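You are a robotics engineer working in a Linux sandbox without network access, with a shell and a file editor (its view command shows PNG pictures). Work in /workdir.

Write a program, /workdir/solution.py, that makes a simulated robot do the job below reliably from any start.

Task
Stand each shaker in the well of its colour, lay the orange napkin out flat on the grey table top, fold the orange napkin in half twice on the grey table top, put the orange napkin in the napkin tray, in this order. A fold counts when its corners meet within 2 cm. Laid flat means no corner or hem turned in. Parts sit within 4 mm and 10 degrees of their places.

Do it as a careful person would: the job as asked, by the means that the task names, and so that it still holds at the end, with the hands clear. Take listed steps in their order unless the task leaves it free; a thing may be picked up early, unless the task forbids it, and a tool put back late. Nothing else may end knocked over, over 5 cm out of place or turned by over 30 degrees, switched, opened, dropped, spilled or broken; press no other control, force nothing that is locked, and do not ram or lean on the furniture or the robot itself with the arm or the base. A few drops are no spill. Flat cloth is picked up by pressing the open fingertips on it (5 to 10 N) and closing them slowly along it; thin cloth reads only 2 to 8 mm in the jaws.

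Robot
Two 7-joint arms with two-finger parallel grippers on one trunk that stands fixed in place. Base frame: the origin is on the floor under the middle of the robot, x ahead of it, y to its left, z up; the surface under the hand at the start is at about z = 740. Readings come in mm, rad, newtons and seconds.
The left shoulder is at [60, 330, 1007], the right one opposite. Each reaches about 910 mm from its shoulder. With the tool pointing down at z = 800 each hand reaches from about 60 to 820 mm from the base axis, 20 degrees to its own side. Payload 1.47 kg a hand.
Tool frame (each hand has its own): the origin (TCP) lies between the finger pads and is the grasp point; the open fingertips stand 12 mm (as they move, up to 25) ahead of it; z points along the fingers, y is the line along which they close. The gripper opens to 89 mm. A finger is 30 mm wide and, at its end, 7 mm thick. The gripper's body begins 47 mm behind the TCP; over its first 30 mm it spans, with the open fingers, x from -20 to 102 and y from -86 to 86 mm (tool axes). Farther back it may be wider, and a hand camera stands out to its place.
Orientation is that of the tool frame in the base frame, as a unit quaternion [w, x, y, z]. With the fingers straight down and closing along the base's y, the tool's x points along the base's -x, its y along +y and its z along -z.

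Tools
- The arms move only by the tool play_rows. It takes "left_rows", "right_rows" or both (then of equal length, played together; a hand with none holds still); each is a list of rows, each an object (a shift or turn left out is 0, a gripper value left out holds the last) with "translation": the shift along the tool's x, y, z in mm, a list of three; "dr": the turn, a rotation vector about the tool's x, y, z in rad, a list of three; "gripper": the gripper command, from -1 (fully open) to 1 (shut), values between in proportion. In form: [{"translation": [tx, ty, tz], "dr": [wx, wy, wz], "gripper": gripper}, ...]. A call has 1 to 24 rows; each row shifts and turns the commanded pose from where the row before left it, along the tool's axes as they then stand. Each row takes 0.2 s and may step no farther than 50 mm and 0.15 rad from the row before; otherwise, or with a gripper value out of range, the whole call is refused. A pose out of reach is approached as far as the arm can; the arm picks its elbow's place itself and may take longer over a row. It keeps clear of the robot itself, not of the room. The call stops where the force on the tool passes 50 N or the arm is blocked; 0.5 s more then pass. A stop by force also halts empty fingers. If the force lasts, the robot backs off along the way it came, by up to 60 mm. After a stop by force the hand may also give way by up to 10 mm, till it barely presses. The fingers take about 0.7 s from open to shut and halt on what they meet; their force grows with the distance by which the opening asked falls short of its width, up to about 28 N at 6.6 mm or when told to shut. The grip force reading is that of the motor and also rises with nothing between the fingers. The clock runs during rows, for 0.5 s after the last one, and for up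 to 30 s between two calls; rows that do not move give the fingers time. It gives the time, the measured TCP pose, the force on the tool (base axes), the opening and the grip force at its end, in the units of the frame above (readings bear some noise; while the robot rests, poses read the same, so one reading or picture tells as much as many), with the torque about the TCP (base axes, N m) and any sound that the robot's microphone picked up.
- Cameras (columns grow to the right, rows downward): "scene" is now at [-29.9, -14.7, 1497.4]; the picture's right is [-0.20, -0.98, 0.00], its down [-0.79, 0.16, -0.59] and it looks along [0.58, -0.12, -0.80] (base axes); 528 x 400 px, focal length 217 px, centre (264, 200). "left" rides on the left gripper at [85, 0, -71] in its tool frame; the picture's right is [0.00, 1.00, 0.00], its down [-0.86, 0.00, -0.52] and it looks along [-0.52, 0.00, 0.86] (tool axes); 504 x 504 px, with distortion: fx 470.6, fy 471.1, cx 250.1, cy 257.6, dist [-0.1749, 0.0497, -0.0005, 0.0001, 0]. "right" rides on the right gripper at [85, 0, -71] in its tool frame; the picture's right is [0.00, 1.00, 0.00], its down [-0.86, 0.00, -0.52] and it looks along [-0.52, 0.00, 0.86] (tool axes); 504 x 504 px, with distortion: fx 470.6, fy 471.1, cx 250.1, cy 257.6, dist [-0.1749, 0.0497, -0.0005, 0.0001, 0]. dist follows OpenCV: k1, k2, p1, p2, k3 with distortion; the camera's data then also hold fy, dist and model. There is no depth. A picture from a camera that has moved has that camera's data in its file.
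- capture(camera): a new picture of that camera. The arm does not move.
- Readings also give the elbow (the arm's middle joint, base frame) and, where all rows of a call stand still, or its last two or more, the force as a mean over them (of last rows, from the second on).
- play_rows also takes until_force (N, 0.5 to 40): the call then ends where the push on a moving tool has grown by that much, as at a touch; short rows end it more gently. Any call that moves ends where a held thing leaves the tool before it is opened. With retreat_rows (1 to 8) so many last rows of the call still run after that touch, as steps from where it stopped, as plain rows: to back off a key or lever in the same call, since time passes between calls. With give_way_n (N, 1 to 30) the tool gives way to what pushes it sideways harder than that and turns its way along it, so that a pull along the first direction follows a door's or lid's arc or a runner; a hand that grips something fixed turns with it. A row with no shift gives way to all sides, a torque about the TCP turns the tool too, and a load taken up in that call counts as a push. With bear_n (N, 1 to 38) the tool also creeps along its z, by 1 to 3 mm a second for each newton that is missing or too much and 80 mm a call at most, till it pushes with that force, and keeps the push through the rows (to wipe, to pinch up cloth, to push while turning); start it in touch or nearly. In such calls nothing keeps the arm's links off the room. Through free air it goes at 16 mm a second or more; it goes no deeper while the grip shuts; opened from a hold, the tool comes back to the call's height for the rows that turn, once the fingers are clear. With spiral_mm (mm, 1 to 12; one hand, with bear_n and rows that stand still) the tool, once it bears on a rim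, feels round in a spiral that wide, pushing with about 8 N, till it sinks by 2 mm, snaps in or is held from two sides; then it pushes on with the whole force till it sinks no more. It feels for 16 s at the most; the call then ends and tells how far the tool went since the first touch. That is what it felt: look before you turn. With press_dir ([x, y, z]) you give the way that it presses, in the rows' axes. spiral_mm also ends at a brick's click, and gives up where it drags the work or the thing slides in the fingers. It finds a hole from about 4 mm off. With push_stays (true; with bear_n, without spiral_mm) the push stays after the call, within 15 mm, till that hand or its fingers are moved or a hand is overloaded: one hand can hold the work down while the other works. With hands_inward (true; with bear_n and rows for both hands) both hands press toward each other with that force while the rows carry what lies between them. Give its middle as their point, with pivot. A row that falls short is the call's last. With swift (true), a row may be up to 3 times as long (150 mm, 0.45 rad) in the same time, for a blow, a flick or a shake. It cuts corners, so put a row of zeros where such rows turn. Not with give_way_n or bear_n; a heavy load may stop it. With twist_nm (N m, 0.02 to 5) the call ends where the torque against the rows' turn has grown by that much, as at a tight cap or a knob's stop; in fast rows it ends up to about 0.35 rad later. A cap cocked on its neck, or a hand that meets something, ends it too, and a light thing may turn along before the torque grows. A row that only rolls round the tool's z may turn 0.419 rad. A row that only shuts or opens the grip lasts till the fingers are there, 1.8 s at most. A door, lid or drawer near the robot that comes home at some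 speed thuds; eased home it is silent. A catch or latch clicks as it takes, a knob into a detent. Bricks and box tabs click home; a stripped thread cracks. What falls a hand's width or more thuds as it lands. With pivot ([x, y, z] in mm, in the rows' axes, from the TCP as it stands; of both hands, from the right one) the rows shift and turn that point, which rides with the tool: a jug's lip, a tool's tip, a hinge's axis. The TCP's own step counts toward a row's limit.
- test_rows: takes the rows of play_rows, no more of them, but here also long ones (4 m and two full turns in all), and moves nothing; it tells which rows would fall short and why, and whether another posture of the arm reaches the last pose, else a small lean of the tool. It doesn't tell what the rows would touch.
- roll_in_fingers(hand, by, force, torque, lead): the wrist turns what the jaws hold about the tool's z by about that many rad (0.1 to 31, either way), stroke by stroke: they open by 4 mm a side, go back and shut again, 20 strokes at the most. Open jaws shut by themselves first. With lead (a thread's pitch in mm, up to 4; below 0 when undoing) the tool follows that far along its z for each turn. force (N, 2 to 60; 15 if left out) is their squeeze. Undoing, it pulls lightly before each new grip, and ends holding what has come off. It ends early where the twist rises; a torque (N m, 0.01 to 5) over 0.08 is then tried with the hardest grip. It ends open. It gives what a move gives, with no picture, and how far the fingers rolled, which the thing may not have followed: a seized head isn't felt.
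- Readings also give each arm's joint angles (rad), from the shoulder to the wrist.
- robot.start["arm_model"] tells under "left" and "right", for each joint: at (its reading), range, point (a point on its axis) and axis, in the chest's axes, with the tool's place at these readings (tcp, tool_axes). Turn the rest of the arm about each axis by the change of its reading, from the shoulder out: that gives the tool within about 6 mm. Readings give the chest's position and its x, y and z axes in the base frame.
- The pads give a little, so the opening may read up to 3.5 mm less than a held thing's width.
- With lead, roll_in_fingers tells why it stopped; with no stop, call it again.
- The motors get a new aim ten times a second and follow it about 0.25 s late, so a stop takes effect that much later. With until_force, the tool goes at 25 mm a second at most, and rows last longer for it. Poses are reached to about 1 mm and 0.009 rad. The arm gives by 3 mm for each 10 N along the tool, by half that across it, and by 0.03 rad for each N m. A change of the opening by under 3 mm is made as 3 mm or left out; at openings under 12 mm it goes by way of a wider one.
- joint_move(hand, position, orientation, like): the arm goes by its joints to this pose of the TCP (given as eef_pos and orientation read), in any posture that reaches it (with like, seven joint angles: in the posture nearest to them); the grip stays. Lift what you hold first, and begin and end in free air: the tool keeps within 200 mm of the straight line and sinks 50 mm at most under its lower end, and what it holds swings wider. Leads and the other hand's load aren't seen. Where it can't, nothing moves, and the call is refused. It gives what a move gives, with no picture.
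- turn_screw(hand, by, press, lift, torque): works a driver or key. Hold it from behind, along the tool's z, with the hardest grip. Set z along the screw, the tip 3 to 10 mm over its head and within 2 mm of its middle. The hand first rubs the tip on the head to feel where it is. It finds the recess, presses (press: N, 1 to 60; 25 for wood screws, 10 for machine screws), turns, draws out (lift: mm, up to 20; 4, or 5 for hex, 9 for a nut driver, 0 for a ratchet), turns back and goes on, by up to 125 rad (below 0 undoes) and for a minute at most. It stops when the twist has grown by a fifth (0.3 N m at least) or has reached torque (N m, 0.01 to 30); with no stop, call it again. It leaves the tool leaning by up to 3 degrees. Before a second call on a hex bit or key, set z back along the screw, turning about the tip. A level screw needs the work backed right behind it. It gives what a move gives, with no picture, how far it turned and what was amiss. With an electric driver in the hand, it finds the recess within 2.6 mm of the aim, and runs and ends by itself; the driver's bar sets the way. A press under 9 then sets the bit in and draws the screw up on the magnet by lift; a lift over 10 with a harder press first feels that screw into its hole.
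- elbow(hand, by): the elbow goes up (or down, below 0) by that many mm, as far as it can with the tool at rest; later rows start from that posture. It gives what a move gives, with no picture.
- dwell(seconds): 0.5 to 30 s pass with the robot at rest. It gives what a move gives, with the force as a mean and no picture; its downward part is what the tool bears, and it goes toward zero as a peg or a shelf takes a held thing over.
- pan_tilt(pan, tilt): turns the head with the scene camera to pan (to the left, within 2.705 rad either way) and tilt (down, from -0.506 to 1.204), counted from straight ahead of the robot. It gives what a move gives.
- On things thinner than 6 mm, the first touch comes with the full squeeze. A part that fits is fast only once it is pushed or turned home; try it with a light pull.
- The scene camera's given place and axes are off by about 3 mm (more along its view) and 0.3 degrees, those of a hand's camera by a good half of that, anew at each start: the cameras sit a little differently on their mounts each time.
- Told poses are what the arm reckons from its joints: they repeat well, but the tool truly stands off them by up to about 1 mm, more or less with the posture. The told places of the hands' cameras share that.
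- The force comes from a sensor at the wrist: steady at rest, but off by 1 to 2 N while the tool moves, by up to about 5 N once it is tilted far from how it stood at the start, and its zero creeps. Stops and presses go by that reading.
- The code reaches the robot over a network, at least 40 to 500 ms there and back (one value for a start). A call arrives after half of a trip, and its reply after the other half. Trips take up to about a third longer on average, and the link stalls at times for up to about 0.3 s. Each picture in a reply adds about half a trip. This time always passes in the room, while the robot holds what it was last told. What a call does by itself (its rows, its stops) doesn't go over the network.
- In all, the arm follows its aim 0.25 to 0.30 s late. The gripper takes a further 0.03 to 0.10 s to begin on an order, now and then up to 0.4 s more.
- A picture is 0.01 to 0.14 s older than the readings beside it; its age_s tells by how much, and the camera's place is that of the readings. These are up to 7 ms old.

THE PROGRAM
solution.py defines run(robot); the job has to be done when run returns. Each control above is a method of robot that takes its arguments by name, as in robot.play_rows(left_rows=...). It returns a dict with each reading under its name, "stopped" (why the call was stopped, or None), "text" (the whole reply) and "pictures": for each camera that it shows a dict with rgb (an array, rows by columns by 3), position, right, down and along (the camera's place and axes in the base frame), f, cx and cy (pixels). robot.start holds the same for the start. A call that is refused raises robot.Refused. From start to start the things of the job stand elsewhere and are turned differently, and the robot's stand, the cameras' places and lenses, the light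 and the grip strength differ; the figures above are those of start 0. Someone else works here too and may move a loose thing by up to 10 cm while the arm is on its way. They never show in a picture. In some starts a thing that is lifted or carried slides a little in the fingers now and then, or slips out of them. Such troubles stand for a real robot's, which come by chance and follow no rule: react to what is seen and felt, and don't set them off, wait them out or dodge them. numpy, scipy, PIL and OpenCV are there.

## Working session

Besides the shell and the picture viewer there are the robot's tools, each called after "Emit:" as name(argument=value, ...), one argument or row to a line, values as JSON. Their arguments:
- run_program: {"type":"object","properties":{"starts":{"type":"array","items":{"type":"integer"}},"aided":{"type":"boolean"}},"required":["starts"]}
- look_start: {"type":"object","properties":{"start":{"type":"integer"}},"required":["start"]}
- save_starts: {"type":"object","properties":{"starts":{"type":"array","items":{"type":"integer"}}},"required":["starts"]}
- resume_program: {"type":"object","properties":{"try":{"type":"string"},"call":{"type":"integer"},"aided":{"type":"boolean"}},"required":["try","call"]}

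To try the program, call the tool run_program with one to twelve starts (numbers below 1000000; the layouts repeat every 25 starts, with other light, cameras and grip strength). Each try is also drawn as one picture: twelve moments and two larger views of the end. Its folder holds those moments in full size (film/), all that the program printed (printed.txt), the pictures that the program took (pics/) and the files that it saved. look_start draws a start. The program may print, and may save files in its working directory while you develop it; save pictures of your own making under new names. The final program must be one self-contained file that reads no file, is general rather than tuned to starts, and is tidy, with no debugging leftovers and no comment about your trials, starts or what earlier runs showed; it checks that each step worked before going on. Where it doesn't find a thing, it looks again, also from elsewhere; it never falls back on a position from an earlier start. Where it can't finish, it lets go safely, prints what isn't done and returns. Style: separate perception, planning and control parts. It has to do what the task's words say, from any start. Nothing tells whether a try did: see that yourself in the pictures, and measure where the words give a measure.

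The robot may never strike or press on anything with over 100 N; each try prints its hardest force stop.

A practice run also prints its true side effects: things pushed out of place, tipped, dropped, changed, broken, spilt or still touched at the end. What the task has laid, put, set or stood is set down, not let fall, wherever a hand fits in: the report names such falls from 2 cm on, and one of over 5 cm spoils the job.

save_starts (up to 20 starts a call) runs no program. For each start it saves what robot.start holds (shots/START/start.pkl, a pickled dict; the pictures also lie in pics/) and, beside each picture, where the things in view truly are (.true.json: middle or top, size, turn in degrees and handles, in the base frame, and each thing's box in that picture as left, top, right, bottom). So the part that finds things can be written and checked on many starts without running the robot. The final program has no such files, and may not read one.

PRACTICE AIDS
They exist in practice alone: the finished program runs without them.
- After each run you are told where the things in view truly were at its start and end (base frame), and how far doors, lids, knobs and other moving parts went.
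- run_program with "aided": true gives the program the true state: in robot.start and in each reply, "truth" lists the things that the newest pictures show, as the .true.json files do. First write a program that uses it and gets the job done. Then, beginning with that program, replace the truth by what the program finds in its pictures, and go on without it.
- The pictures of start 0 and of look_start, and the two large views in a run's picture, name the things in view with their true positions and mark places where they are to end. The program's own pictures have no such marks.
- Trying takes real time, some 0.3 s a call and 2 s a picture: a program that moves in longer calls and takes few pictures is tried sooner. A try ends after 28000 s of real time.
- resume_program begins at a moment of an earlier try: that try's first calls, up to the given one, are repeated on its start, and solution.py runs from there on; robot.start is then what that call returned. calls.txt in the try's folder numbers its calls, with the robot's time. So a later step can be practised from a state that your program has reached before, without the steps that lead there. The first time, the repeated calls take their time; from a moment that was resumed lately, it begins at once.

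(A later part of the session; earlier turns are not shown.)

```bash
cd /workdir && cat src/b_percep.py
```

```text
# ======================================================================================================
# Perception
# ======================================================================================================

SURVEY_GRID = Grid((130, -700), (1120, 560), 2.0)
HUE_BANDS = {"red": (-20, 10), "yellow": (40, 62), "green": (80, 150), "blue": (198, 240)}
PAINT = {"red": (0.62, 0.20, 0.17), "yellow": (0.76, 0.62, 0.20), "green": (0.27, 0.45, 0.23),
         "black": (0.20, 0.20, 0.20), "blue": (0.21, 0.36, 0.58), "wood": (0.62, 0.43, 0.25)}
FILLING_TINTS = {"red": (0.39, -0.16, -0.23), "yellow": (0.27, 0.10, -0.37), "green": (-0.05, 0.15, -0.10),
                 "black": (0.02, 0.0, -0.02), "blue": (-0.18, -0.02, 0.20)}     # logarithms, less their mean


class Picture:
    """A camera's picture with its geometry; a hand's own fingers are masked."""

    def __init__(self, data, tool=None, gap=FULL_GAP):
        self.rgb = np.asarray(data["rgb"], np.float32) / 255.0
        self.place = np.array(data["position"], float)
        self.axes = np.array([data["right"], data["down"], data["along"]], float)
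        self.focal = np.array([data["f"], data.get("fy", data["f"])], float)
        self.centre = np.array([data["cx"], data["cy"]], float)
        self.lens = np.array(data.get("dist", np.zeros(5)), float)
        self.clear = np.ones(self.rgb.shape[:2], np.uint8)
        if tool is not None:
            self._mask_fingers(*tool, gap)

    def _mask_fingers(self, position, frame, gap):
        for low, high in gripper_boxes(gap)[:6]:
            corners = np.array(np.meshgrid(*zip(low - 1.0, high + 1.0))).reshape(3, -1).T
            pixels = self.project(position + corners @ frame.T)
            cv2.fillConvexPoly(self.clear, cv2.convexHull(pixels.astype(np.int32)), 0)

    def project(self, points):
        local = (np.asarray(points, float) - self.place) @ self.axes.T
        x, y = np.moveaxis(np.clip(local[..., :2] / np.maximum(local[..., 2:], 1.0), -3, 3), -1, 0)
        k1, k2, p1, p2, k3 = self.lens
        r2 = x * x + y * y
        gain = 1 + r2 * (k1 + r2 * (k2 + r2 * k3))
        bent = np.stack([x * gain + 2 * p1 * x * y + p2 * (r2 + 2 * x * x),
                         y * gain + p1 * (r2 + 2 * y * y) + 2 * p2 * x * y], -1)
        return bent * self.focal + self.centre

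    def sample(self, points):
        """The colours at an array of points (rows by columns by 3), and where they are in view."""
        pixels = self.project(points).astype(np.float32)
        colours = cv2.remap(self.rgb, pixels, None, cv2.INTER_LINEAR, borderMode=cv2.BORDER_REPLICATE)
        return colours, cv2.remap(self.clear, pixels, None, cv2.INTER_NEAREST) > 0

    def top_view(self, grid, z):
        return self.sample(at_height(grid.xy, z))

    def slide(self, point, z):
        """The point at height z on the same line of sight."""
        ray = np.asarray(point) - self.place
        return self.place + ray * ((z - self.place[2]) / ray[..., 2:])

    def seen_from(self, origin, axes):
        """The same picture, with its geometry given in another frame; axes holds that frame's axes as rows."""
        other = copy.copy(self)
        other.place, other.axes = axes @ (self.place - origin), self.axes @ axes.T
        return other

    def table_tint(self):
        """The colour that the grey table shows in this picture, with brightness 1."""
        colours, seen = self.top_view(Grid((340, -380), (900, 340), 8.0), TABLE_Z)
        colours = colours[seen]
        _, saturation, value = hsv(colours)
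        tint = np.median(colours[(saturation < 0.33) & (value > 0.2) & (value < 0.97)], axis=0)
        return tint / tint.mean()


def hsv(colours):
    """Hue (degrees, -60 to 300), saturation and value."""
    colours = np.asarray(colours, np.float32)
    converted = cv2.cvtColor(colours.reshape(-1, 1, 3), cv2.COLOR_RGB2HSV).reshape(colours.shape)
    return (converted[..., 0] + 60) % 360 - 60, converted[..., 1], converted[..., 2]


def paint_mask(colours, name):
    hue, saturation, value = hsv(colours)
    low, high = HUE_BANDS[name]
    return (hue > low) & (hue < high) & (saturation > 0.3) & (value > 0.08)


def wood_mask(colours):
    hue, saturation, _ = hsv(colours)
    return (hue > 24) & (hue < 42) & (saturation > 0.25)


def orange_mask(colours):
    """Where a top view shows the napkin's colour; wood in its shadow is a few degrees of hue away, glare shifts it."""
    hue, saturation, value = hsv(colours)
    vivid = (hue > 6) & (saturation > 0.42) & (value > 0.06)
    body = ndimage.binary_erosion(vivid & (hue < 25), iterations=6)
    return vivid & (hue < np.where(value > 0.92, 32.0, np.median(hue[body]) + 3.6 if body.any() else 25.0))


def mosaic(pictures, grid, z):
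    """A top view from several pictures; each cell comes from the camera most nearly above it."""
    colours = np.zeros(grid.shape + (3,), np.float32)
    best = np.full(grid.shape, np.inf)
    for picture in pictures:
        view, seen = picture.top_view(grid, z)
        slant = np.linalg.norm(grid.xy - picture.place[:2], axis=-1) / (picture.place[2] - z)
        better = seen & (slant < best)
        colours[better], best[better] = view[better], slant[better]
    return colours, np.isfinite(best)


def peak_offset(score, row, column):
    """The offset of a peak from its cell, by a parabola along each axis."""
    if not (0 < row < score.shape[0] - 1 and 0 < column < score.shape[1] - 1):
        return np.zeros(2)
    before = np.array([score[row - 1, column], score[row, column - 1]])
    after = np.array([score[row + 1, column], score[row, column + 1]])
    return 0.5 * (after - before) / np.maximum(2 * score[row, column] - before - after, 1e-6)


# ---- shakers -----------------------------------------------------------------------------------------

def cap_holes(turn):
    return np.array([np.zeros(2)] + [CAP_HOLE_CIRCLE * heading(turn + k * math.pi / 3) for k in range(6)])


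def find_caps(picture, grid, z, threshold=0.6):
    """Upright caps at about height z, known by their seven holes: a list of (score, centre, turn)."""
    colours, seen = picture.top_view(grid, z)
    blur = max(0.9, 1.1 * (picture.place[2] - z) / picture.focal[0])
    grey = np.log(colours.mean(-1) + 0.05)
    grey -= cv2.GaussianBlur(grey, (0, 0), 3.0 / grid.step)
    half = int(round(9.8 / grid.step))
    patch = Grid.around((0, 0), half * grid.step, grid.step).xy
    turns = np.arange(8) * math.pi / 24
    scores = []
    for turn in turns:
        spots = np.exp(-((patch[:, :, None] - cap_holes(turn)) ** 2).sum(-1) / (2 * blur ** 2)).sum(-1)
        scores.append(np.pad(cv2.matchTemplate(grey, -spots.astype(np.float32), cv2.TM_CCOEFF_NORMED), half))
    score = np.max(scores, axis=0) * (ndimage.distance_transform_edt(seen) * grid.step > CAP_HOLE_CIRCLE + 1)
    peaks = (score > threshold) & (score == ndimage.maximum_filter(score, int(24 / grid.step)))
    return sorted(((float(score[r, c]), grid.place((r, c) + peak_offset(score, r, c)),
                    turns[np.argmax([s[r, c] for s in scores])]) for r, c in np.argwhere(peaks)),
                  key=lambda cap: -cap[0])


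def measure_cap(picture, near, within):
    """A cap's centre in space from a close picture; its range follows from the size of the hole pattern."""
    caps = find_caps(picture, Grid.around(near, within + 12, 0.5), near[2], 0.45)
    if not caps:
        return None
    _, centre, turn = caps[0]
    holes = []
    for hole in centre + cap_holes(turn):
        for _ in range(3):
            patch = Grid.around(hole, 2.6, 0.2)
            grey = picture.top_view(patch, near[2])[0].mean(-1)
            weight = np.maximum(0.75 * np.percentile(grey, 70) + 0.25 * grey.min() - grey, 0) + 1e-9
            hole = (patch.xy * weight[..., None]).sum((0, 1)) / weight.sum()
        holes.append(hole)
    centre = np.mean(holes, axis=0)
    size = np.linalg.norm(holes[1:] - centre, axis=1).mean() / CAP_HOLE_CIRCLE
    return picture.place + (at_height(centre, near[2]) - picture.place) / size


def body_colours(picture, cap, others):
    """The mean colour of the side that an upright shaker turns to the camera, and the weight of that view."""
    toward = picture.place - cap
    slant = norm(toward[:2]) / norm(toward)
    rim = np.array([cap[:2] + SHAKER_RADIUS * heading(azimuth(toward) + a) for a in np.linspace(-0.5, 0.5, 5)])
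    points = np.array([at_height(rim, cap[2] - depth) for depth in np.linspace(21, 41, 6)])
    colours, seen = picture.sample(points)
    for other in others:
        for z in np.linspace(cap[2] - 41, other[2], 6):
            crossing = picture.slide(points, z)[..., :2]
            seen &= (np.linalg.norm(crossing - other[:2], axis=-1) > SHAKER_RADIUS + 3) | (points[..., 2] > z)
    if seen.mean() < 0.3 or slant < 0.25:
        return np.ones(3), 0.0
    return np.median(colours[seen], axis=0), seen.mean() * slant ** 2


def colour_costs(views):
    """How badly the weighted colours in which a shaker shows fit each name of COLOURS; its glass may wash them out."""
    tint = sum(weight * np.log(colour + 1e-3) for colour, weight in views) / (sum(weight for _, weight in views) + 1e-3)
    tint, typical = tint - tint.mean(), np.array([FILLING_TINTS[name] for name in COLOURS])
    strengths = np.clip(typical @ tint / (typical ** 2).sum(1), 0.5, 3.0)
    return np.linalg.norm(tint - strengths[:, None] * typical, axis=1)


def name_shakers(pictures, caps, known, stand):
    """Give the caps their colours' names; known tells where each colour has last stood."""
    costs = np.zeros((len(caps), len(COLOURS)))
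    for index, cap in enumerate(caps):
        others = caps[:index] + caps[index + 1:]
        costs[index] = colour_costs([body_colours(picture, cap, others) for picture in pictures])
        costs[index] -= [name in known and norm(known[name][:2] - cap[:2]) < 12.0 for name in COLOURS]
        costs[index] -= [0.2 * (norm(well_of(stand, name) - cap[:2]) < 12.0) for name in COLOURS]
    return {COLOURS[k]: caps[i] for i, k in zip(*linear_sum_assignment(costs))}


def standing_caps(pictures, table, stand):
    """The caps of all upright shakers in these pictures, each from the view most nearly above it."""
    found = []
    for picture in pictures:
        for _, xy, _ in find_caps(picture, Grid.around(picture.place, 290, 0.8), TABLE_Z + SHAKER_HEIGHT, 0.65):
            cap = at_height(xy, TABLE_Z + SHAKER_HEIGHT)
            if stand.distance(cap) < 0:
                cap = picture.slide(cap, WELL_FLOOR + SHAKER_HEIGHT)
            if table.margin(cap) > 0:
                found.append((norm(cap[:2] - picture.place[:2]), cap))
    caps = []
    for _, cap in sorted(found, key=lambda entry: entry[0]):
        if all(norm(cap[:2] - other[:2]) > 25 for other in caps):
            caps.append(cap)
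    return caps


def filling_likeness(colours, colour):
    """How much each cell of a top view, at 1.5 mm a cell, looks like this shaker's filling; highlights are bridged."""
    if colour == "black":
        _, saturation, value = hsv(colours)
        around = cv2.resize(ndimage.percentile_filter(value[::8, ::8], 65, 9), value.shape[::-1])
        likeness = np.clip((0.7 - value / (around + 1e-3)) / 0.2, 0, 1) * (saturation < 0.3)
    else:
        likeness = paint_mask(colours, colour)
    return ndimage.grey_closing(likeness.astype(np.float32), 7)


def fit_lying(picture, near):
    """A lying shaker, as a Slab that points to its cap, by its sharp edges; a shadow may be as dark, but is soft."""
    reach = 42.0
    grid, patch = Grid.around(near, reach + 22.0, 1.0), Grid.around((0, 0), reach, 1.0).xy
    logs = np.log(picture.top_view(grid, near[2])[0] + 0.05)
    sharp = cv2.GaussianBlur(logs, (0, 0), 1.0) - cv2.GaussianBlur(logs, (0, 0), 5.0)
    slopes, fits = np.stack(np.gradient(sharp, axis=(0, 1)), -1), []
    for yaw in np.radians(np.arange(0, 360, 2)):
        axes = (heading(yaw), left_of(heading(yaw)))
        crosswise, lengthwise = (np.linalg.norm(slopes @ axis, axis=-1) for axis in axes)
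        along, across = patch @ axes[0], np.abs(patch @ axes[1])
        sides = np.exp(-(across - SHAKER_RADIUS) ** 2 / 2) * (np.abs(along) < SHAKER_HEIGHT / 2 - 2.0)
        ends = sum(np.exp(-(along - edge) ** 2 / 6) for edge in CROSS_EDGES) * (across < SHAKER_RADIUS - 4.0)
        edges = np.tanh((lengthwise - crosswise) / 0.08)
        score = cv2.matchTemplate(edges.astype(np.float32), (sides - ends).astype(np.float32), cv2.TM_CCORR)
        fits.append((score.max(), float(yaw), *np.unravel_index(score.argmax(), score.shape)))
    _, yaw, *cell = max(fits)
    return Slab(grid.place(cell) + reach, yaw, (SHAKER_HEIGHT, 2 * SHAKER_RADIUS), near[2] + SHAKER_RADIUS)


def find_lying(pictures, colour, table, stand):
    """A shaker that lies on its side, known by its filling, or None."""
    best_score, best = 0.4, None
    patch = Grid.around((0, 0), 45, 1.5).xy
    for picture in pictures:
        height = picture.place[2] - TABLE_Z
        grid = Grid.around(picture.place, 0.56 * height, 1.5)
        colours, seen = picture.top_view(grid, TABLE_Z + SHAKER_RADIUS)
        on_stand = picture.slide(at_height(grid.xy, TABLE_Z + SHAKER_RADIUS), STAND_TOP)[..., :2]
        off_ring = np.linalg.norm(on_stand - well_of(stand, colour), axis=-1) > RING_RADIUS + 2
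        likeness = filling_likeness(colours, colour) * seen * off_ring
        weight = ndimage.minimum_filter(seen, 45, mode="constant") * (table.margin(grid.xy) > 10)
        weight = weight * (1 - 0.4 * np.linalg.norm(grid.xy - picture.place[:2], axis=-1) / height)
        for yaw in np.radians(np.arange(0, 180, 4)):
            depth = Slab(np.zeros(2), yaw, FILLING_SIZE, 0.0).distance(patch)
            inside, around = depth < -1.0, (depth > 1.0) & (depth < 8.0)
            kernel = inside / inside.sum() - around / around.sum()
            score = weight * cv2.filter2D(likeness.astype(np.float32), -1, kernel)
            if score.max() > best_score:
                best_score = score.max()
                centre = at_height(grid.place(np.unravel_index(score.argmax(), score.shape)), TABLE_Z + SHAKER_RADIUS)
                raised = picture.slide(centre, STAND_TOP + SHAKER_RADIUS)
                best = picture, raised if stand.distance(raised) < 0 else centre
    return best and fit_lying(*best)


def lying_cap(picture, shaker):
    """The centre of the cap's face, if the picture shows one at the end to which this lying shaker points."""
    axis = at_height(heading(shaker.yaw), 0.0)
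    axes = np.array([UP, np.cross(axis, UP), axis])
    face = at_height(shaker.point(SHAKER_HEIGHT / 2), shaker.top - SHAKER_RADIUS)
    caps = find_caps(picture.seen_from(face, axes), Grid.around((0, 0), 28, 0.5), 0.0, 0.55)
    return picture.slide(face + caps[0][1] @ axes[:2], face[2])[:2] if caps else None


# ---- stand and tray ----------------------------------------------------------------------------------

def ring_fits(pictures):
    """For each colour, how well a ring of it on wood fits at each cell of the survey grid, if only in part."""
    grid = SURVEY_GRID
    radius = np.linalg.norm(Grid.around((0, 0), 26, grid.step).xy, axis=-1)
    ring = (np.abs(radius - RING_RADIUS + 2.5) < 2.0).astype(np.float32)
    edges = {name: np.zeros(grid.shape, bool) for name in HUE_BANDS}
    for picture in pictures:
        colours, seen = picture.top_view(grid, STAND_TOP)
        by_wood = ndimage.binary_dilation(wood_mask(colours), iterations=3) & seen
        for name in edges:
            edges[name] |= paint_mask(colours, name) & by_wood
    return {name: cv2.filter2D(edge.astype(np.float32), -1, ring / ring.sum()) for name, edge in edges.items()}


def find_stand(pictures):
    """The stand, known by its row of coloured rings, or None."""
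    grid, fits = SURVEY_GRID, ring_fits(pictures)

    def scores(poses):
        axes = np.stack([np.cos(poses[:, 2]), np.sin(poses[:, 2])], -1)
        each = np.array([grid.read(fit, poses[:, :2] + axes * (COLOURS.index(name) - 2) * WELL_PITCH)
                         for name, fit in fits.items()])
        return each.sum(0) - 0.5 * each.max(0)

    def peaks(fit):
        return np.argwhere((fit > 0.2) & (fit == ndimage.maximum_filter(fit, 9)))

    poses = np.array([(*(grid.place(cell) - heading(yaw) * (COLOURS.index(name) - 2) * WELL_PITCH), yaw)
                      for name in ("yellow", "green", "blue")
                      for cell in peaks(fits[name])[:40]
                      for yaw in np.radians(np.arange(0, 360, 1.5))]).reshape(-1, 3)
    if len(poses) == 0 or scores(poses).max() < 0.8:
        return None
    poses = poses[scores(poses).argmax()] + np.array(list(product(np.linspace(-1, 1, 15), repeat=3))) * (7.0, 7.0, 0.05)
    best = np.average(poses, axis=0, weights=np.exp(20.0 * scores(poses)))
    return Slab(best[:2], float(best[2]), STAND_SIZE, STAND_TOP)


def measure_ring(picture, near, colour):
    """The centre of a well's ring from its outer edge, or None if too little of that is in view."""
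    angles = np.linspace(0, 2 * math.pi, 90, endpoint=False)
    rays = np.stack([np.cos(angles), np.sin(angles)], -1)
    difference = np.subtract(PAINT["wood"], PAINT[colour])
    contrast = unit(difference - 0.5 * difference.mean())
    centre = np.array(near[:2], float)
    for spread in (4.5, 2.5, 1.5):
        radii = RING_RADIUS + np.arange(-spread - 1, spread + 1.01, 0.25)
        colours, seen = picture.sample(at_height(centre + rays[:, None] * radii[:, None], STAND_TOP))
        slope = ndimage.gaussian_filter1d(colours @ contrast, 2.0, axis=1, order=1)[:, 4:-4]
        edge, strength = radii[4:-4][slope.argmax(1)], slope.max(1)
        usable = seen.all(1) & (strength > 0.3 * np.percentile(strength, 80))
        terms = np.column_stack([rays, np.ones(len(rays))])
        fit = np.zeros(3)
        for scale in (spread, spread / 2, spread / 4, 0.4):
            weight = usable / (1 + ((edge - RING_RADIUS - terms @ fit) / scale) ** 2)
            fit = np.linalg.lstsq(np.vstack([terms * weight[:, None], [0, 0, 3.0]]),
                                  np.append((edge - RING_RADIUS) * weight, 0), rcond=None)[0]
        centre += fit[:2]
    agreeing = usable & (np.abs(edge - RING_RADIUS - terms @ fit) < 0.6)
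    return centre if agreeing.mean() > 0.4 and abs(fit[2]) < 1.2 else None


def find_tray(pictures, table):
    """The tray, known as a wooden square with a rim that stands on the grey table and may hold the napkin; or None."""
    grid = SURVEY_GRID
    colours, seen = mosaic(pictures, grid, TRAY_RIM)
    wood = wood_mask(colours)
    for mask in (wood, wood | orange_mask(colours)):
        mask = ndimage.binary_opening(ndimage.binary_closing(mask) & seen & (table.margin(grid.xy) > 0), iterations=2)
        inner = cv2.distanceTransform(ndimage.binary_fill_holes(mask).astype(np.uint8), cv2.DIST_L2, 5) * grid.step
        labels, count = ndimage.label(inner > 0.3 * TRAY_SIZE[0])
        for label in range(1, count + 1):
            centre, size, degrees = cv2.minAreaRect(grid.xy[labels == label].astype(np.float32))
            tray = Slab(np.array(centre), wrap(math.radians(degrees), math.pi / 2), TRAY_SIZE, TRAY_RIM)
            rim = grid.read(wood, tray.centre + 0.94 * (tray.outline() - tray.centre))
            if max(abs(side - 0.4 * TRAY_SIZE[0]) for side in size) < 22 and rim.mean() > 0.4:
                return tray
    return None


# ---- table -------------------------------------------------------------------------------------------

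@dataclass
class Table:
    """The grey top, between its front edge and the wall."""
    inward: np.ndarray
    front: float

    def to_wall(self, xy):
        return self.front + TABLE_DEPTH - np.asarray(xy)[..., :2] @ self.inward

    def margin(self, xy):
        return np.minimum(self.to_wall(xy), TABLE_DEPTH - self.to_wall(xy))


def find_table(pictures):
    """The table by its front edge, the first long straight line toward the robot at which the grey ends; or None."""
    grid = SURVEY_GRID
    colours, seen = mosaic(pictures, grid, TABLE_Z)
    colours = cv2.GaussianBlur(colours, (0, 0), 0.8)
    _, saturation, value = hsv(colours)
    grey = seen & (saturation < 0.16) & (value > 0.5 * np.median(value[seen]))
    logs = np.log(colours + 0.02)
    change = np.roll(logs, 2, 0) - np.roll(logs, -2, 0)
    sharp = np.abs(change).max(-1) + 3 * np.ptp(change, axis=-1) > 0.2
    points = grid.xy[sharp & np.roll(grey, -5, 0) & np.roll(grey, -12, 0) & np.roll(seen, 3, 0)]
    bins = np.arange(140.0, 400.0, 2.0)
    lines = []
    for skew in np.radians(np.arange(-12, 12.1, 0.5)):
        votes = ndimage.uniform_filter1d(np.histogram(points @ heading(skew), bins)[0].astype(float), 3)
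        lines += [(votes[k], bins[k] + 1, skew) for k in np.flatnonzero(votes > 30)]
    if not lines:
        return None
    farthest = max(offset for votes, offset, _ in lines if votes > 0.6 * max(lines)[0])
    _, offset, skew = max(line for line in lines if line[1] > farthest - 10)
    return Table(heading(skew), offset)
```

```bash
cd /workdir && ls runs | tail -30; ls runs/082_start109 | head -20; head -5 runs/082_start109/calls.txt | cut -c1-400; cat runs/082_start109/printed.txt | head -30; cat exp/dbg.py | head -80
```

```text
078_start57
078_start59
078_start66
078_start73
079_start54
080_start54
081_start75
081_start83
081_start85
081_start86
081_start87
081_start88
081_start89
081_start90
081_start92
081_start93
081_start94
081_start95
082_start100
082_start103
082_start106
082_start109
082_start112
082_start114
082_start117
082_start118
082_start121
082_start122
082_start123
082_start124
calls.txt
film
film.png
pics
printed.txt
solution.py
1 3.4 s joint_move
2 6.4 s joint_move
3 6.5 s capture
4 8.6 s joint_move
5 10.2 s play_rows
Trying again: the napkin has been moved
Trying again: the napkin has been moved
Trying again: the napkin has been moved


import functools, inspect, traceback
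_ARMS = [None]
CAP = 1400
class Cap(BaseException): pass
import sys
def print(*a):
    if sys.exc_info()[0] not in (None, Trouble, Cap) and str(a[0]).startswith('Trying'): a = a + ('UNEXPECTED', traceback.format_exc()[-900:])
    with open('log.txt', 'a') as f:
        f.write(('%6.1f ' % _ARMS[0].readings['t'] if _ARMS[0] else '') + ' '.join(str(x) for x in a) + '\n')
def dsave(name, im):
    im = np.asarray(im)
    if im.dtype != np.uint8:
        im = (np.clip(im, 0, 1) * 255).astype(np.uint8)
    if im.ndim == 3:
        im = im[..., ::-1]
    cv2.imwrite(name, im[::-1, ::-1])
np.set_printoptions(suppress=True, precision=1, linewidth=250, legacy='1.25')
def tr(arms, label=''):
    for t in arms.readings.get('truth') or []:
        if t['name'] == 'orange napkin':
            c = np.array(t['own_corners'])
            D = lambda i, j: int(round(norm(c[i] - c[j])))
            print('   TRUTH', label, c.astype(int).tolist(), t.get('lies_open'), t.get('top_z'), 'sides', [D(k, (k + 1) % 4) for k in range(4)], 'diag', D(0, 2), D(1, 3))
            return c
def st(arms, label):
    print(label, arms.readings.get('stopped'), *[(h[0], arms.position(h), arms.gap(h), arms.force(h)) for h in HANDS])
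def draw(n, name, s=1.0):
    im=(np.clip(n.colours,0,1)*255).astype(np.uint8)[::-1,::-1,::-1].copy()
    def px(p):
        c=(np.array(p[:2])-n.grid.low)/n.grid.step
        return int(round((n.grid.shape[1]-1-c[1])*s)),int(round((n.grid.shape[0]-1-c[0])*s))
    for p in n.outline[::4]: cv2.circle(im,px(p),0,(255,255,0),-1)
    for p in n.quad.corners: cv2.circle(im,px(p),2,(255,0,0),-1)
    for c in n.corners:
        cv2.line(im,px(c.tip+4*c.outward),px(c.tip+15*c.outward),(0,255,0) if c.sharpness>.4 else (0,0,255),1)
        cv2.putText(im,'%d'%(math.exp(-c.doubt)*100),px(c.tip+22*c.outward+[0,8]),0,0.4,(0,0,0),1)
    r0, c0 = np.array(px(n.outline.max(0) + 45))[::-1].clip(0); r1, c1 = np.array(px(n.outline.min(0) - 45))[::-1]
    im = im[r0:r1, c0:c1].copy()
    cv2.putText(im, name[:-4], (2, 12), 0, 0.45, (255, 0, 0), 1)
    cv2.imwrite(name, im)
_init0 = Arms.__init__
def _init(self, robot):
    _init0(self, robot); _ARMS[0] = self; self.calls = 0; self.t0 = robot.start['t']
Arms.__init__ = _init
_take0 = Arms._take
def _take(self, reply):
    self.calls += 1
    if reply.get('t', 0) > self.t0 + CAP: raise Cap()
    s = reply.get('stopped')
    r = _take0(self, reply)
    if s and 'changed by as much' not in s: print('   STOPPED', s[:200])
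    if 'short' in reply.get('text', ''): print('   SHORT', [l[:260] for l in reply['text'].split('\n') if 'short' in l])
    return r
Arms._take = _take
_n0 = Napkin.__init__
def _n(self, *a, **k):
    _n0(self, *a, **k)
    who = inspect.stack()[1].function
    name = 'n%04d%s.png' % (_ARMS[0].readings['t'], '' if who == 'view_napkin' else 'c' if who != '<listcomp>' else 'lr'[int(self.eye[1] < self.centre[1])] + 'c')
    draw(self, name)
    print('  ', name, 'area %.3f' % self.spread, 'cut' if self.cut_off else '', 'len', self.quad.lengths, 'gaps', self.corner_gaps(), 'dents', self.dents(), 'rum %d' % self.rumpling(), 'mid', self.quad.centre,
          [(c.tip.round().astype(int).tolist(), round(c.doubt, 2)) for c in self.corners if c.doubt < .8])
    if inspect.stack()[1].function == 'view_napkin': tr(_ARMS[0])
Napkin.__init__ = _n
def _trace(name, result=False):
    f = globals().get(name)
    if f is None: return
    @functools.wraps(f)
    def g(*a, **k):
        if not result: print('>', name, 'call', _ARMS[0].calls, [x for x in a if isinstance(x, (str, int, float, TouchUp))])
        r = f(*a, **k)
        if result: print('=', name, str(r).replace('\n', '')[:420])
        return r
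    globals()[name] = g
for _f in 'bring_home slide_stand stand_up put_aside hang_and_lay take_corner touch_up bend_back slide_napkin draw_out let_go square_up make_fold flip_over press_hem put_in_tray'.split(): _trace(_f)
for _f in 'survey find_tray plan_work_area plan_stand_retreat plan_spread plan_squaring pull_taut without_camera_error corner_shift corner_flaws plan_touch_ups hem_crossing trailing_angle'.split(): _trace(_f, True)
_rub0 = Arms.rub
def _rub(self, strokes, force, **k):
```

```bash
cd /workdir && cat t80.py; cat t81.py; cat t82.py; cat src/c_napkin.py
```

```text
from offl import *
import sys
FS='''073_start34/pics/067_right 073_start34/pics/098_left 074_start43/pics/085_left 074_start43/pics/115_left 074_start43/pics/167_left 074_start43/pics/195_left 074_start43/pics/224_right 076_start34/pics/099_right 076_start34/pics/142_right 076_start34/pics/179_right 076_start34/pics/218_right 076_start34/pics/266_left 076_start34/pics/302_right 076_start34/pics/350_left 076_start34/pics/389_right 076_start34/pics/436_left 076_start43/pics/155_left 076_start43/pics/194_left 082_start100/pics/077_right 082_start100/pics/110_right 082_start100/pics/144_right 082_start100/pics/179_left 082_start100/pics/218_left 082_start100/pics/252_left 082_start100/pics/290_left 082_start124/pics/134_right'''.split()
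ims=[]
for f in FS:
    run=f.split('/')[0]; cam=f.split('_')[-1]
    sp=sorted(x for x in glob.glob(f'runs/{run}/pics/*_{cam}.png') if not os.path.basename(x).startswith('000'))[0]
    d=json.load(open(sp[:-4]+'.json')); d['rgb']=cv2.imread(sp)[...,::-1]
    tint=Picture(d).table_tint()
    p=loadpic('runs/'+f,tint=tint)
    table=Table(heading(0),220.); stand=Slab(np.array([2000.,0]),0,STAND_SIZE,STAND_TOP)
    near=p.place[:2]+[30,0]
    c=[(norm(s.centre-near),col,s) for col in COLOURS for s in [find_lying([p],col,table,stand)] if s]
    g=Grid.around(near,70,0.6)
    im=(np.clip(p.top_view(g,TABLE_Z+18)[0],0,1)*255).astype(np.uint8)[::-1,::-1,::-1].copy()
    px=lambda q:(int((g.shape[1]-1-(q[1]-g.low[1])/g.step)),int((g.shape[0]-1-(q[0]-g.low[0])/g.step)))
    if c:
        _,col,s=min(c,key=lambda x:x[0])
        cv2.polylines(im,[np.array([px(s.point(a*32,b*18)) for a,b in ((1,1),(1,-1),(-1,-1),(-1,1))])],True,(0,255,255),1)
        cv2.circle(im,px(s.point(32)),3,(0,0,255),-1)
        print(f,col,s.centre,round(math.degrees(s.yaw)%360))
    else: print(f,None)
    cv2.putText(im,f[:3]+f[9:12]+f.split('/')[-1][:5],(2,12),0,0.45,(255,0,0),1)
    ims.append(im)
while len(ims)%7: ims.append(ims[0]*0)
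cv2.imwrite('m0.png',np.vstack([np.hstack(ims[i:i+7]) for i in range(0,len(ims),7)]))
import cv2,numpy as np,glob,sys,json
rows=[]
for s in sys.argv[2:]:
    d=f'runs/{sys.argv[1]}_start{s}/pics/'
    fs=sorted(glob.glob(d+'*.png'),key=lambda f:int(f.split('/')[-1].split('_')[0]))
    # last triple of consecutive scene pictures
    idx=[i for i in range(len(fs)-2) if all('scene' in f for f in fs[i:i+3])]
    if not idx: print(s,'none'); continue
    i=idx[-1]; ims=[]
    for f in fs[i-2:i+5]:
        im=cv2.imread(f)
        if 'scene' in f: im=cv2.resize(im[130:280,230:380] ,(250,250),interpolation=cv2.INTER_CUBIC)
        else: im=cv2.resize(im[60:400,82:422],(250,250),interpolation=cv2.INTER_AREA)
        cv2.putText(im,s+' '+f.split('/')[-1][:6],(2,12),0,0.45,(255,0,0),1); ims.append(im)
    rows.append(np.hstack(ims))
cv2.imwrite('m0.png',np.vstack(rows))
import cv2,numpy as np,glob,sys,json
run=sys.argv[1]; lo=int(sys.argv[2]) if len(sys.argv)>2 else 0; out=sys.argv[3] if len(sys.argv)>3 else 'm0.png'
fs=sorted(glob.glob(f'runs/{run}/pics/*.png'),key=lambda f:int(f.split('/')[-1].split('_')[0]))
ims=[]
for f in fs:
    n=int(f.split('/')[-1].split('_')[0])
    if 'scene' in f or n<lo: continue
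    d=json.load(open(f[:-4]+'.json'))
    if d['along'][2]<-0.99 and abs(d['position'][2]-1240)<8 and d['right'][1]<-0.98:
        im=cv2.resize(cv2.imread(f)[10:410,52:452],(200,200),interpolation=cv2.INTER_AREA)
        cv2.putText(im,f.split('/')[-1][:6],(2,12),0,0.45,(255,0,0),1); ims.append(im)
while len(ims)%9: ims.append(ims[0]*0)
cv2.imwrite(out,np.vstack([np.hstack(ims[i:i+9]) for i in range(0,len(ims),9)]))
# ---- napkin ------------------------------------------------------------------------------------------

@dataclass
class Corner:
    """A tip of the napkin's outline, so many mm along that outline."""
    tip: np.ndarray
    outward: np.ndarray
    along: int
    sharpness: float = 0.0      # 1 where two straight hems meet squarely; a fold is rounded
    bared: float = 30.0         # how far both hems run straight from the tip
    doubt: float = 2.0          # minus the logarithm of the chance that it is one of the cloth's own corners


def fit_line(points):
    """A point and the direction of the straight line through these points, strays being left out."""
    weight = np.ones(len(points))
    for scale in (8.0, 4.0, 2.0, 2.0):
        middle = np.average(points, axis=0, weights=weight)
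        way = np.linalg.svd((points - middle) * np.sqrt(weight)[:, None], full_matrices=False)[2][0]
        weight = 1 / (1 + ((points - middle) @ left_of(way) / scale) ** 2)
    return middle, way


def crossing_of(first, second):
    (a, u), (b, v) = first, second
    return a + u * np.linalg.lstsq(np.column_stack([u, -v]), b - a, rcond=None)[0][0]


class Napkin:
    """The napkin as one picture shows it from above."""

    def __init__(self, picture, grid, z):
        self.grid, self.z, self.eye = grid, z, picture.place
        self.colours, seen = picture.top_view(grid, z)
        mask = ndimage.binary_closing(orange_mask(self.colours) & seen, iterations=1)
        labels, count = ndimage.label(ndimage.binary_opening(mask, iterations=int(5 / grid.step)))
        sizes = np.bincount(labels.ravel())[1:] * grid.step ** 2
        if count == 0 or sizes.max() < 600:
            raise Trouble("the napkin is not in view")
        body = labels == 1 + sizes.argmax()
        self.mask = ndimage.binary_fill_holes(ndimage.binary_dilation(body, iterations=int(12 / grid.step), mask=mask))
        self.spread = self.mask.sum() * (grid.step / NAPKIN_SIDE) ** 2      # the share of it that shows
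        self.centre = grid.xy[self.mask].mean(0)
        self.in_view = ndimage.minimum_filter(seen, int(12 / grid.step), mode="constant")
        self.cut_off = bool((self.mask & ~self.in_view).any())
        self.outline = self._outline()
        self.corners = self._corners()
        self.quad = self._quad()

    def _outline(self):
        """The outline, anticlockwise, with a point every mm."""
        contours, _ = cv2.findContours(self.mask.astype(np.uint8), cv2.RETR_EXTERNAL, cv2.CHAIN_APPROX_NONE)
        points = self.grid.place(max(contours, key=len)[:, 0, ::-1])
        points = ndimage.gaussian_filter1d(points, 1.0, axis=0, mode="wrap")
        if cv2.contourArea(points.astype(np.float32), oriented=True) < 0:
            points = points[::-1]
        lengths = np.concatenate([[0], np.cumsum(np.linalg.norm(np.diff(points, axis=0), axis=1))])
        return np.column_stack([np.interp(np.arange(0, lengths[-1]), lengths, points[:, k]) for k in range(2)])

    def _openings(self, reach):
        """The angle of the outline at each point, measured to the points so far before and after it."""
        before, after = (np.roll(self.outline, shift, 0) - self.outline for shift in (reach, -reach))
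        return (np.arctan2(before[:, 1], before[:, 0]) - np.arctan2(after[:, 1], after[:, 0])) % (2 * math.pi)

    def _tips(self, reach, spacing):
        opening = self._openings(reach)
        is_least = opening == ndimage.minimum_filter1d(opening, spacing, mode="wrap")
        tips = np.flatnonzero(is_least & (opening < math.radians(132)))
        return [int(index) for index in tips if self.grid.read(self.in_view, self.outline[index], order=0)]

    def _sharp_corner(self, index):
        """The corner in which two straight stretches of the outline meet here, or None."""
        points = np.roll(self.outline, -index, 0)
        legs = [points[sign * np.arange(4, 19)] for sign in (-1, 1)]
        lines = [(middle, way * np.sign(way @ (middle - points[0]))) for middle, way in map(fit_line, legs)]
        angle = math.acos(np.clip(lines[0][1] @ lines[1][1], -1, 1))
        if not math.radians(40) < angle < math.radians(135):
            return None
        tip = crossing_of(*lines)
        bluntness = max(norm(tip - points[0]) * math.tan(angle / 2) - 1.5, 0)
        bend = max(np.abs((leg - middle) @ left_of(way)).max() for leg, (middle, way) in zip(legs, lines))
        sharpness = math.exp(-((angle - math.pi / 2) / 0.45) ** 2 - (bluntness / 1.8) ** 2 - max(bend - 0.4, 0) ** 2)
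        strays = [np.abs((points[sign * np.arange(4, 60)] - middle) @ left_of(way))
                  for sign, (middle, way) in zip((-1, 1), lines)]
        bared = 4.0 + np.argmax(np.append(np.maximum(*strays) > 5.0, True))
        return Corner(tip, -unit(lines[0][1] + lines[1][1]), index, sharpness, bared) if sharpness > 0.25 else None

    def blunt_corner(self, index):
        """Any point of the outline, taken as a corner."""
        points = np.roll(self.outline, -index, 0)
        return Corner(points[0], -left_of(unit(points[45] - points[-45])), index)

    def _corners(self):
        """Sharp and blunt tips; the cloth's own corners tend to be sharp, pointed and far from its middle."""
        corners = list(filter(None, map(self._sharp_corner, self._tips(12, 21))))
        corners += [self.blunt_corner(index) for index in self._tips(45, 61)
                    if all(norm(self.outline[index] - corner.tip) > 22.0 for corner in corners)]
        opening = self._openings(45)
        for corner in corners:
            far_out = max(norm(corner.tip - self.centre) - 120.0, 0.0)
            odds = 2.0 + 2.4 * corner.sharpness ** 3 + far_out / 53.0 - 1.4 * opening[corner.along]
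            corner.doubt = math.log1p(math.exp(-odds))
        return corners

    def hem_between(self, first, second):
        """The outline from one corner on to another."""
        return np.roll(self.outline, -first.along, 0)[:(second.along - first.along) % len(self.outline)]

    def _quad(self):
        """The four straight lines that follow the outline best, away from its corners; side 0 faces the robot."""
        box = cv2.boxPoints(cv2.minAreaRect(self.outline.astype(np.float32))).astype(float)
        box = Quad(box[np.argsort([azimuth(corner - box.mean(0)) for corner in box])])
        offsets = self.outline - box.corners[:, None]
        depths = np.array([offset @ left_of(unit(side)) for offset, side in zip(offsets, box.sides)])
        lines = []
        for k, side in enumerate(box.sides):
            share = offsets[k] @ side / (side @ side)
            points = self.outline[(depths.argmin(0) == k) & (np.abs(share - 0.5) < 0.42)]
            lines.append(fit_line(points) if len(points) > 20 else (box.corners[k], unit(side)))
        return Quad(np.array([crossing_of(lines[k - 1], lines[k]) for k in range(4)])).facing(heading(math.pi))

    def corner_gaps(self):
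        """How far the cloth stays short of each corner of its quad."""
        return np.linalg.norm(self.outline - self.quad.corners[:, None], axis=-1).min(1)

    def dents(self):
        """How far the hems stray from the quad in the quarter round each corner, the corner itself left out."""
        depths = np.min([(self.outline - corner) @ left_of(unit(side))
                         for corner, side in zip(self.quad.corners, self.quad.sides)], axis=0)
        distances = np.linalg.norm(self.outline - self.quad.corners[:, None], axis=-1)
        quarters = [(distances.argmin(0) == k) & (distances[k] > 30.0) for k in range(4)]
        return np.array([np.abs(depths[quarter]).max(initial=0.0) for quarter in quarters])

    def rumpling(self):
        """The area, in square mm, over which shading shows ridges or edges inside the outline."""
        grey = np.log(self.colours[..., 0] + 0.02)
        weight = ndimage.binary_erosion(self.mask, iterations=2).astype(np.float32)
        fine, coarse = (cv2.GaussianBlur(grey * weight, (0, 0), sigma / self.grid.step)
                        / (cv2.GaussianBlur(weight, (0, 0), sigma / self.grid.step) + 1e-6) for sigma in (1.0, 5.0))
        inside = ndimage.binary_erosion(self.mask, iterations=int(7 / self.grid.step))
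        return float((inside & (np.abs(fine - coarse) > 0.05)).sum() * self.grid.step ** 2)

    def is_unmoved(self, picture):
        """Whether a later picture, which may show only a part of it, agrees with this one."""
        colours, seen = picture.top_view(self.grid, self.z)
        seen &= np.linalg.norm(self.grid.xy - picture.place[:2], axis=-1) < 220.0
        orange = ndimage.binary_closing(orange_mask(colours), iterations=2)
        differs = (orange != self.mask) & seen & self.in_view
        differs = ndimage.binary_opening(differs, iterations=int(5 / self.grid.step))
        return differs.sum() * self.grid.step ** 2 < 500.0


def corner_flaws(views, quad):
    """How far each corner of a quad is turned in and how high it stands, by its shift between two slanted views."""
    diagonals = np.array([quad.diagonal(k) for k in range(4)])
    gaps, slants = [], []
    for view in views:
        corners = view.quad.facing(-left_of(quad.sides[0])).corners
        gaps.append((corners * diagonals).sum(1) - (view.outline @ diagonals.T).max(0))
        slants.append(((corners - view.eye[:2]) * diagonals).sum(1) / (view.eye[2] - TABLE_Z))
    heights = np.maximum((gaps[1] - gaps[0]) / (slants[0] - slants[1]), 0.0)
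    return np.mean(gaps + heights * slants, axis=0), heights


def hem_crossing(picture, quad, k, z):
    """Where the two hems at a corner of a quad would meet, as a close picture shows them."""
    close = Napkin(picture, Grid.around(quad.corners[k], 130, 1.0), z)
    offsets = close.outline[close.grid.read(close.in_view, close.outline, order=0) > 0] - quad.corners[k]
    lines = []
    for way in (unit(quad.sides[k]), -unit(quad.sides[k - 1])):
        along, across = offsets @ way, offsets @ left_of(way)
        hem = (along > 40.0) & (along < 115.0) & (np.abs(across) < 28.0)
        if hem.sum() < 20:
            raise Trouble("the napkin has been moved")
        lines.append((quad.corners[k] + np.median(across[hem]) * left_of(way), way))
    return crossing_of(*lines)


def corner_shift(picture, quad, numbers, z):
    """How far these corners of a quad have moved, as a close picture shows them; zero if it shows none."""
    close = Napkin(picture, Grid.around(quad.corners[numbers].mean(0), 120, 0.8), z)
    shifts = [corner.tip - quad.corners[k] for corner in close.corners for k in numbers
              if corner.sharpness and norm(corner.tip - quad.corners[k]) < 35
              and corner.outward @ quad.diagonal(k) > 0.85]
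    return np.mean(shifts, axis=0) if shifts else np.zeros(2)


def trailing_angle(picture, pinch, ahead):
    """By how much the napkin that trails behind a pinch is turned from this direction; zero if too little shows."""
    grid = Grid.around(pinch, 190, 2.0)
    colours, seen = picture.top_view(grid, TABLE_Z + 8.0)
    offsets = pinch - grid.xy[ndimage.binary_opening(orange_mask(colours) & seen, iterations=3)]
    distances = np.linalg.norm(offsets, axis=1)
    tail = offsets[(distances > 80.0) & (distances < 190.0) & (offsets @ ahead > 0.2 * distances)]
    return wrap(azimuth(tail.mean(0)) - azimuth(ahead)) if len(tail) * grid.step ** 2 > 2500.0 else 0.0


def find_napkin(pictures):
    """The middle of the largest orange patch on the table, or None."""
    colours, seen = mosaic(pictures, SURVEY_GRID, TABLE_Z + 10)
    labels, count = ndimage.label(ndimage.binary_opening(orange_mask(colours) & seen, iterations=6))
    if count == 0:
        return None
    return SURVEY_GRID.xy[labels == 1 + np.bincount(labels.ravel())[1:].argmax()].mean(0)


def without_camera_error(quads, yaws):
    """A quad from two views at different yaws: the error of the camera's mount turns with the yaw and drops out."""
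    first, second = quads[0], quads[1].facing(-left_of(quads[0].sides[0]))
    seen = [quad.centre @ [1, 1j] for quad in (first, second)]
    turns = np.exp(1j * np.array(yaws))
    centre = (seen[0] * turns[1] - seen[1] * turns[0]) / (turns[1] - turns[0])
    return Quad((first.corners - first.centre + second.corners - second.centre) / 2 + [centre.real, centre.imag])


def bare_table(pictures, table, slabs, before):
    """For each cell of the survey grid, how far it lies inside the bare table top; under the napkin it is as before."""
    grid = SURVEY_GRID
    colours, seen = mosaic(pictures, grid, TABLE_Z)
    colours = cv2.GaussianBlur(colours, (0, 0), 1.0)
    _, saturation, value = hsv(colours)
    grey = (saturation < 0.2) & (value > 0.35 * np.median(value[seen]))
    cloth = ndimage.binary_fill_holes(ndimage.binary_opening(orange_mask(colours), iterations=3))
    taken = ndimage.binary_opening(np.where(ndimage.binary_dilation(cloth, iterations=8), before < 0, seen & ~grey))
    taken |= ndimage.binary_opening(~seen, iterations=12) | (table.margin(grid.xy) < 0)
    for slab in slabs:
        taken |= slab.distance(grid.xy) < 2.0
    return (ndimage.distance_transform_edt(~taken) - ndimage.distance_transform_edt(taken)) * grid.step
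```

```bash
cd /workdir && sed -n 80,120p exp/dbg.py; for d in runs/081_* runs/078_* runs/077_* runs/076_*; do [ -f $d/log.txt ] && { echo "== $d"; grep -A3 "> flip_over" $d/log.txt | grep "rub" | cut -c1-200; } ; done
```

```text
def _rub(self, strokes, force, **k):
    if k: st(self, '   before release')
    _rub0(self, strokes, force, **k)
    print('   rub', *[(h[0], s.gaps, self.position(h), self.gap(h), self.force(h)) for h, s in strokes.items()])
Arms.rub = _rub
_cc0 = Arms.carry_cloth
def _cc(self, waypoints, pace):
    try: _cc0(self, waypoints, pace)
    finally: print('   carry', *[(h[0], self.position(h) - p[0], self.gap(h)) for h, p in waypoints[-1].items()])
Arms.carry_cloth = _cc
import os
RUN = int(os.path.basename(os.getcwd())[:3]) if os.path.basename(os.getcwd())[:3].isdigit() else 0
def snap(arms, hand, label):
    arms.look(hand); print(label, 'gap', arms.gap(hand)); tr(arms, label)
_ta0 = trailing_angle
def trailing_angle(picture, pinch, ahead):
    r = _ta0(picture, pinch, ahead); c = tr(_ARMS[0], 'tow %s' % pinch)
    if c is not None: print('   true angle %.2f' % wrap(azimuth(pinch - c.mean(0)[:2]) - azimuth(ahead)))
    return r
_take2 = Arms._take
def _take(self, reply):
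    r = _take2(self, reply)
    who = [f.function for f in inspect.stack(0)[1:9] if f.function not in ('_take', 'g', '<listcomp>', '_rub', '_cc')][:3]
    if 'look' not in who[:1]:
        with open('joints.txt', 'a') as f:
            f.write('%6.1f %-42s' % (self.readings['t'], '<'.join(who)) + ' | '.join(' '.join('%5.2f' % q for q in self.readings[h + '_joint angles']) + ' %4.0f %4.0f %4.0f' % tuple(self.position(h)) for h in HANDS) + '\n')
    return r
Arms._take = _take
_take1 = Arms._take
def _take(self, reply):
    r = _take1(self, reply)
    if 'short' in reply.get('text', ''):
        for h in HANDS:
            if h + ' hand out' in reply['text']: print('      ', h, np.round(self.readings[h + '_joint angles'], 2).tolist(), self.position(h), 'z', np.round(self.pose(h)[1][:, 2], 2).tolist(), 'margin %.0f' % reach_margin(h, *self.pose(h)))
    return r
Arms._take = _take
for _f in 'find_lying lying_cap'.split(): _trace(_f, True)
def _tp(name):
    f = globals()[name]
    def g(*a):
        r = f(*a); print('=', name, r and (r.hand, r.width, r.poses[0][0], r.poses[-1][0])); return r
== runs/081_start75
 376.7    rub ('r', (52.0, 0.0), array([ 397.8, -184.1,  766.1]), 8.8, array([ 0.8, -1.1,  8.1]))
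== runs/081_start83
 422.6    rub ('r', (52.0, 0.0), array([ 458.9, -185.1,  766.3]), 5.0, array([ 1.2, -1.9,  8.4]))
== runs/081_start85
 418.5    rub ('r', (52.0, 0.0), array([ 399.6, -177.9,  765.8]), 8.0, array([-0.1, -2.1,  8.7]))
== runs/081_start86
 427.1    rub ('r', (52.0, 0.0), array([ 401.5, -176.9,  765.9]), 4.3, array([ 0.8, -0.7,  9. ]))
== runs/081_start87
 457.4    rub ('r', (52.0, 0.0), array([ 403.8, -279.8,  766.1]), 4.4, array([ 1.2, -1.4,  7.6]))
== runs/081_start88
 366.5    rub ('r', (52.0, 0.0), array([ 400.5, -175.6,  766.1]), 4.8, array([-1.4, -1. ,  8.2]))
== runs/081_start89
 469.5    rub ('r', (52.0, 0.0), array([ 398.3, -175.3,  765.8]), 13.3, array([-0.4, -2. ,  9. ]))
== runs/081_start90
 451.7    rub ('r', (52.0, 0.0), array([ 401.3, -176. ,  765.9]), 7.5, array([ 0.4, -2.5,  9.4]))
== runs/081_start92
 509.5    rub ('r', (52.0, 0.0), array([ 390. , -167.6,  767.4]), 7.3, array([-0.5, -1.3,  8.9]))
== runs/081_start93
 493.8    rub ('l', (52.0, 0.0), array([505.9,  10.1, 766.3]), 7.1, array([ 0.3, -1.8,  9.9]))
== runs/081_start94
 414.2    rub ('r', (52.0, 0.0), array([ 402.4, -186.1,  766.1]), 3.8, array([-0.7, -2.8, 11.3]))
== runs/081_start95
 517.0    rub ('r', (52.0, 0.0), array([ 402.8, -177. ,  765.7]), 6.8, array([-1.4, -1.4, 10.3]))
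== runs/078_start51
 438.7    rub ('r', (52.0, 0.0), array([ 392.4, -160.1,  765.7]), 4.8, array([-0.4, -1.9,  8.3]))
== runs/078_start52
 463.9    rub ('r', (52.0, 0.0), array([ 399.9, -176.6,  765.6]), 6.8, array([-0.7, -1.8,  8.9]))
== runs/078_start53
 414.7    rub ('r', (52.0, 0.0), array([ 401.4, -176.6,  765.9]), 7.9, array([-0.6, -1.7,  8.3]))
== runs/078_start54
 477.0    rub ('r', (52.0, 0.0), array([ 400.6, -175.2,  766.5]), 2.3, array([ 0.1, -1.6,  7.7]))
 480.9    rub ('r', (0.0, 52.0), array([ 398.8, -200.6,  763.6]), 52.3, array([0.4, 1.9, 4.1]))
== runs/078_start55
== runs/078_start56
 931.7    rub ('r', (52.0, 0.0), array([ 401.1, -177.7,  766.4]), 12.4, array([-1.3, -2.5, 10.1]))
== runs/078_start57
 818.8    rub ('r', (52.0, 0.0), array([ 382.2, -150.9,  766.2]), 10.9, array([-0.2, -1.8,  7.8]))
== runs/078_start59
 960.6    rub ('r', (52.0, 0.0), array([ 399.2, -179.7,  766.2]), 4.8, array([-0.3, -2.9,  9.1]))
== runs/078_start66
 375.2    rub ('r', (52.0, 0.0), array([ 401.8, -176.5,  765.9]), 5.6, array([-0.6, -2.1,  8.2]))
== runs/078_start73
 593.0    rub ('l', (52.0, 0.0), array([495.8, -28.7, 766.2]), 6.9, array([-0.1, -2. ,  8.9]))
== runs/077_start34
== runs/076_start33
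 562.4    rub ('r', (52.0, 0.0), array([ 448.9, -173.6,  765.9]), 5.9, array([ 0.5, -1.8,  9.9]))
== runs/076_start34
== runs/076_start43
== runs/076_start48
 620.3    rub ('l', (52.0, 0.0), array([497.2, -28.1, 765.9]), 8.3, array([ 0. , -1.7,  8.9]))
```

```bash
cd /workdir && python3 t82.py 082_start109 0 m0.png; grep -n "FILLING_OFFSET\|replace(" src/[a-y]_*.py; awk 'length>120{print FILENAME": "FNR}' src/[a-y]_*.py
```

```text
src/a_head.py:26:FILLING_SIZE, FILLING_OFFSET = (50.0, 34.0), 5.0        # the filling's middle lies this far toward the foot
src/a_head.py:162:        return replace(self, centre=self.centre + shift, yaw=self.yaw + turn)
src/e_clothplan.py:77:        return replace(self, start=self.end, end=self.start, gaps=self.gaps[::-1])
src/g_shakers.py:164:    for end in (shaker, shaker.moved(-2 * FILLING_OFFSET * heading(shaker.yaw), math.pi)):
```

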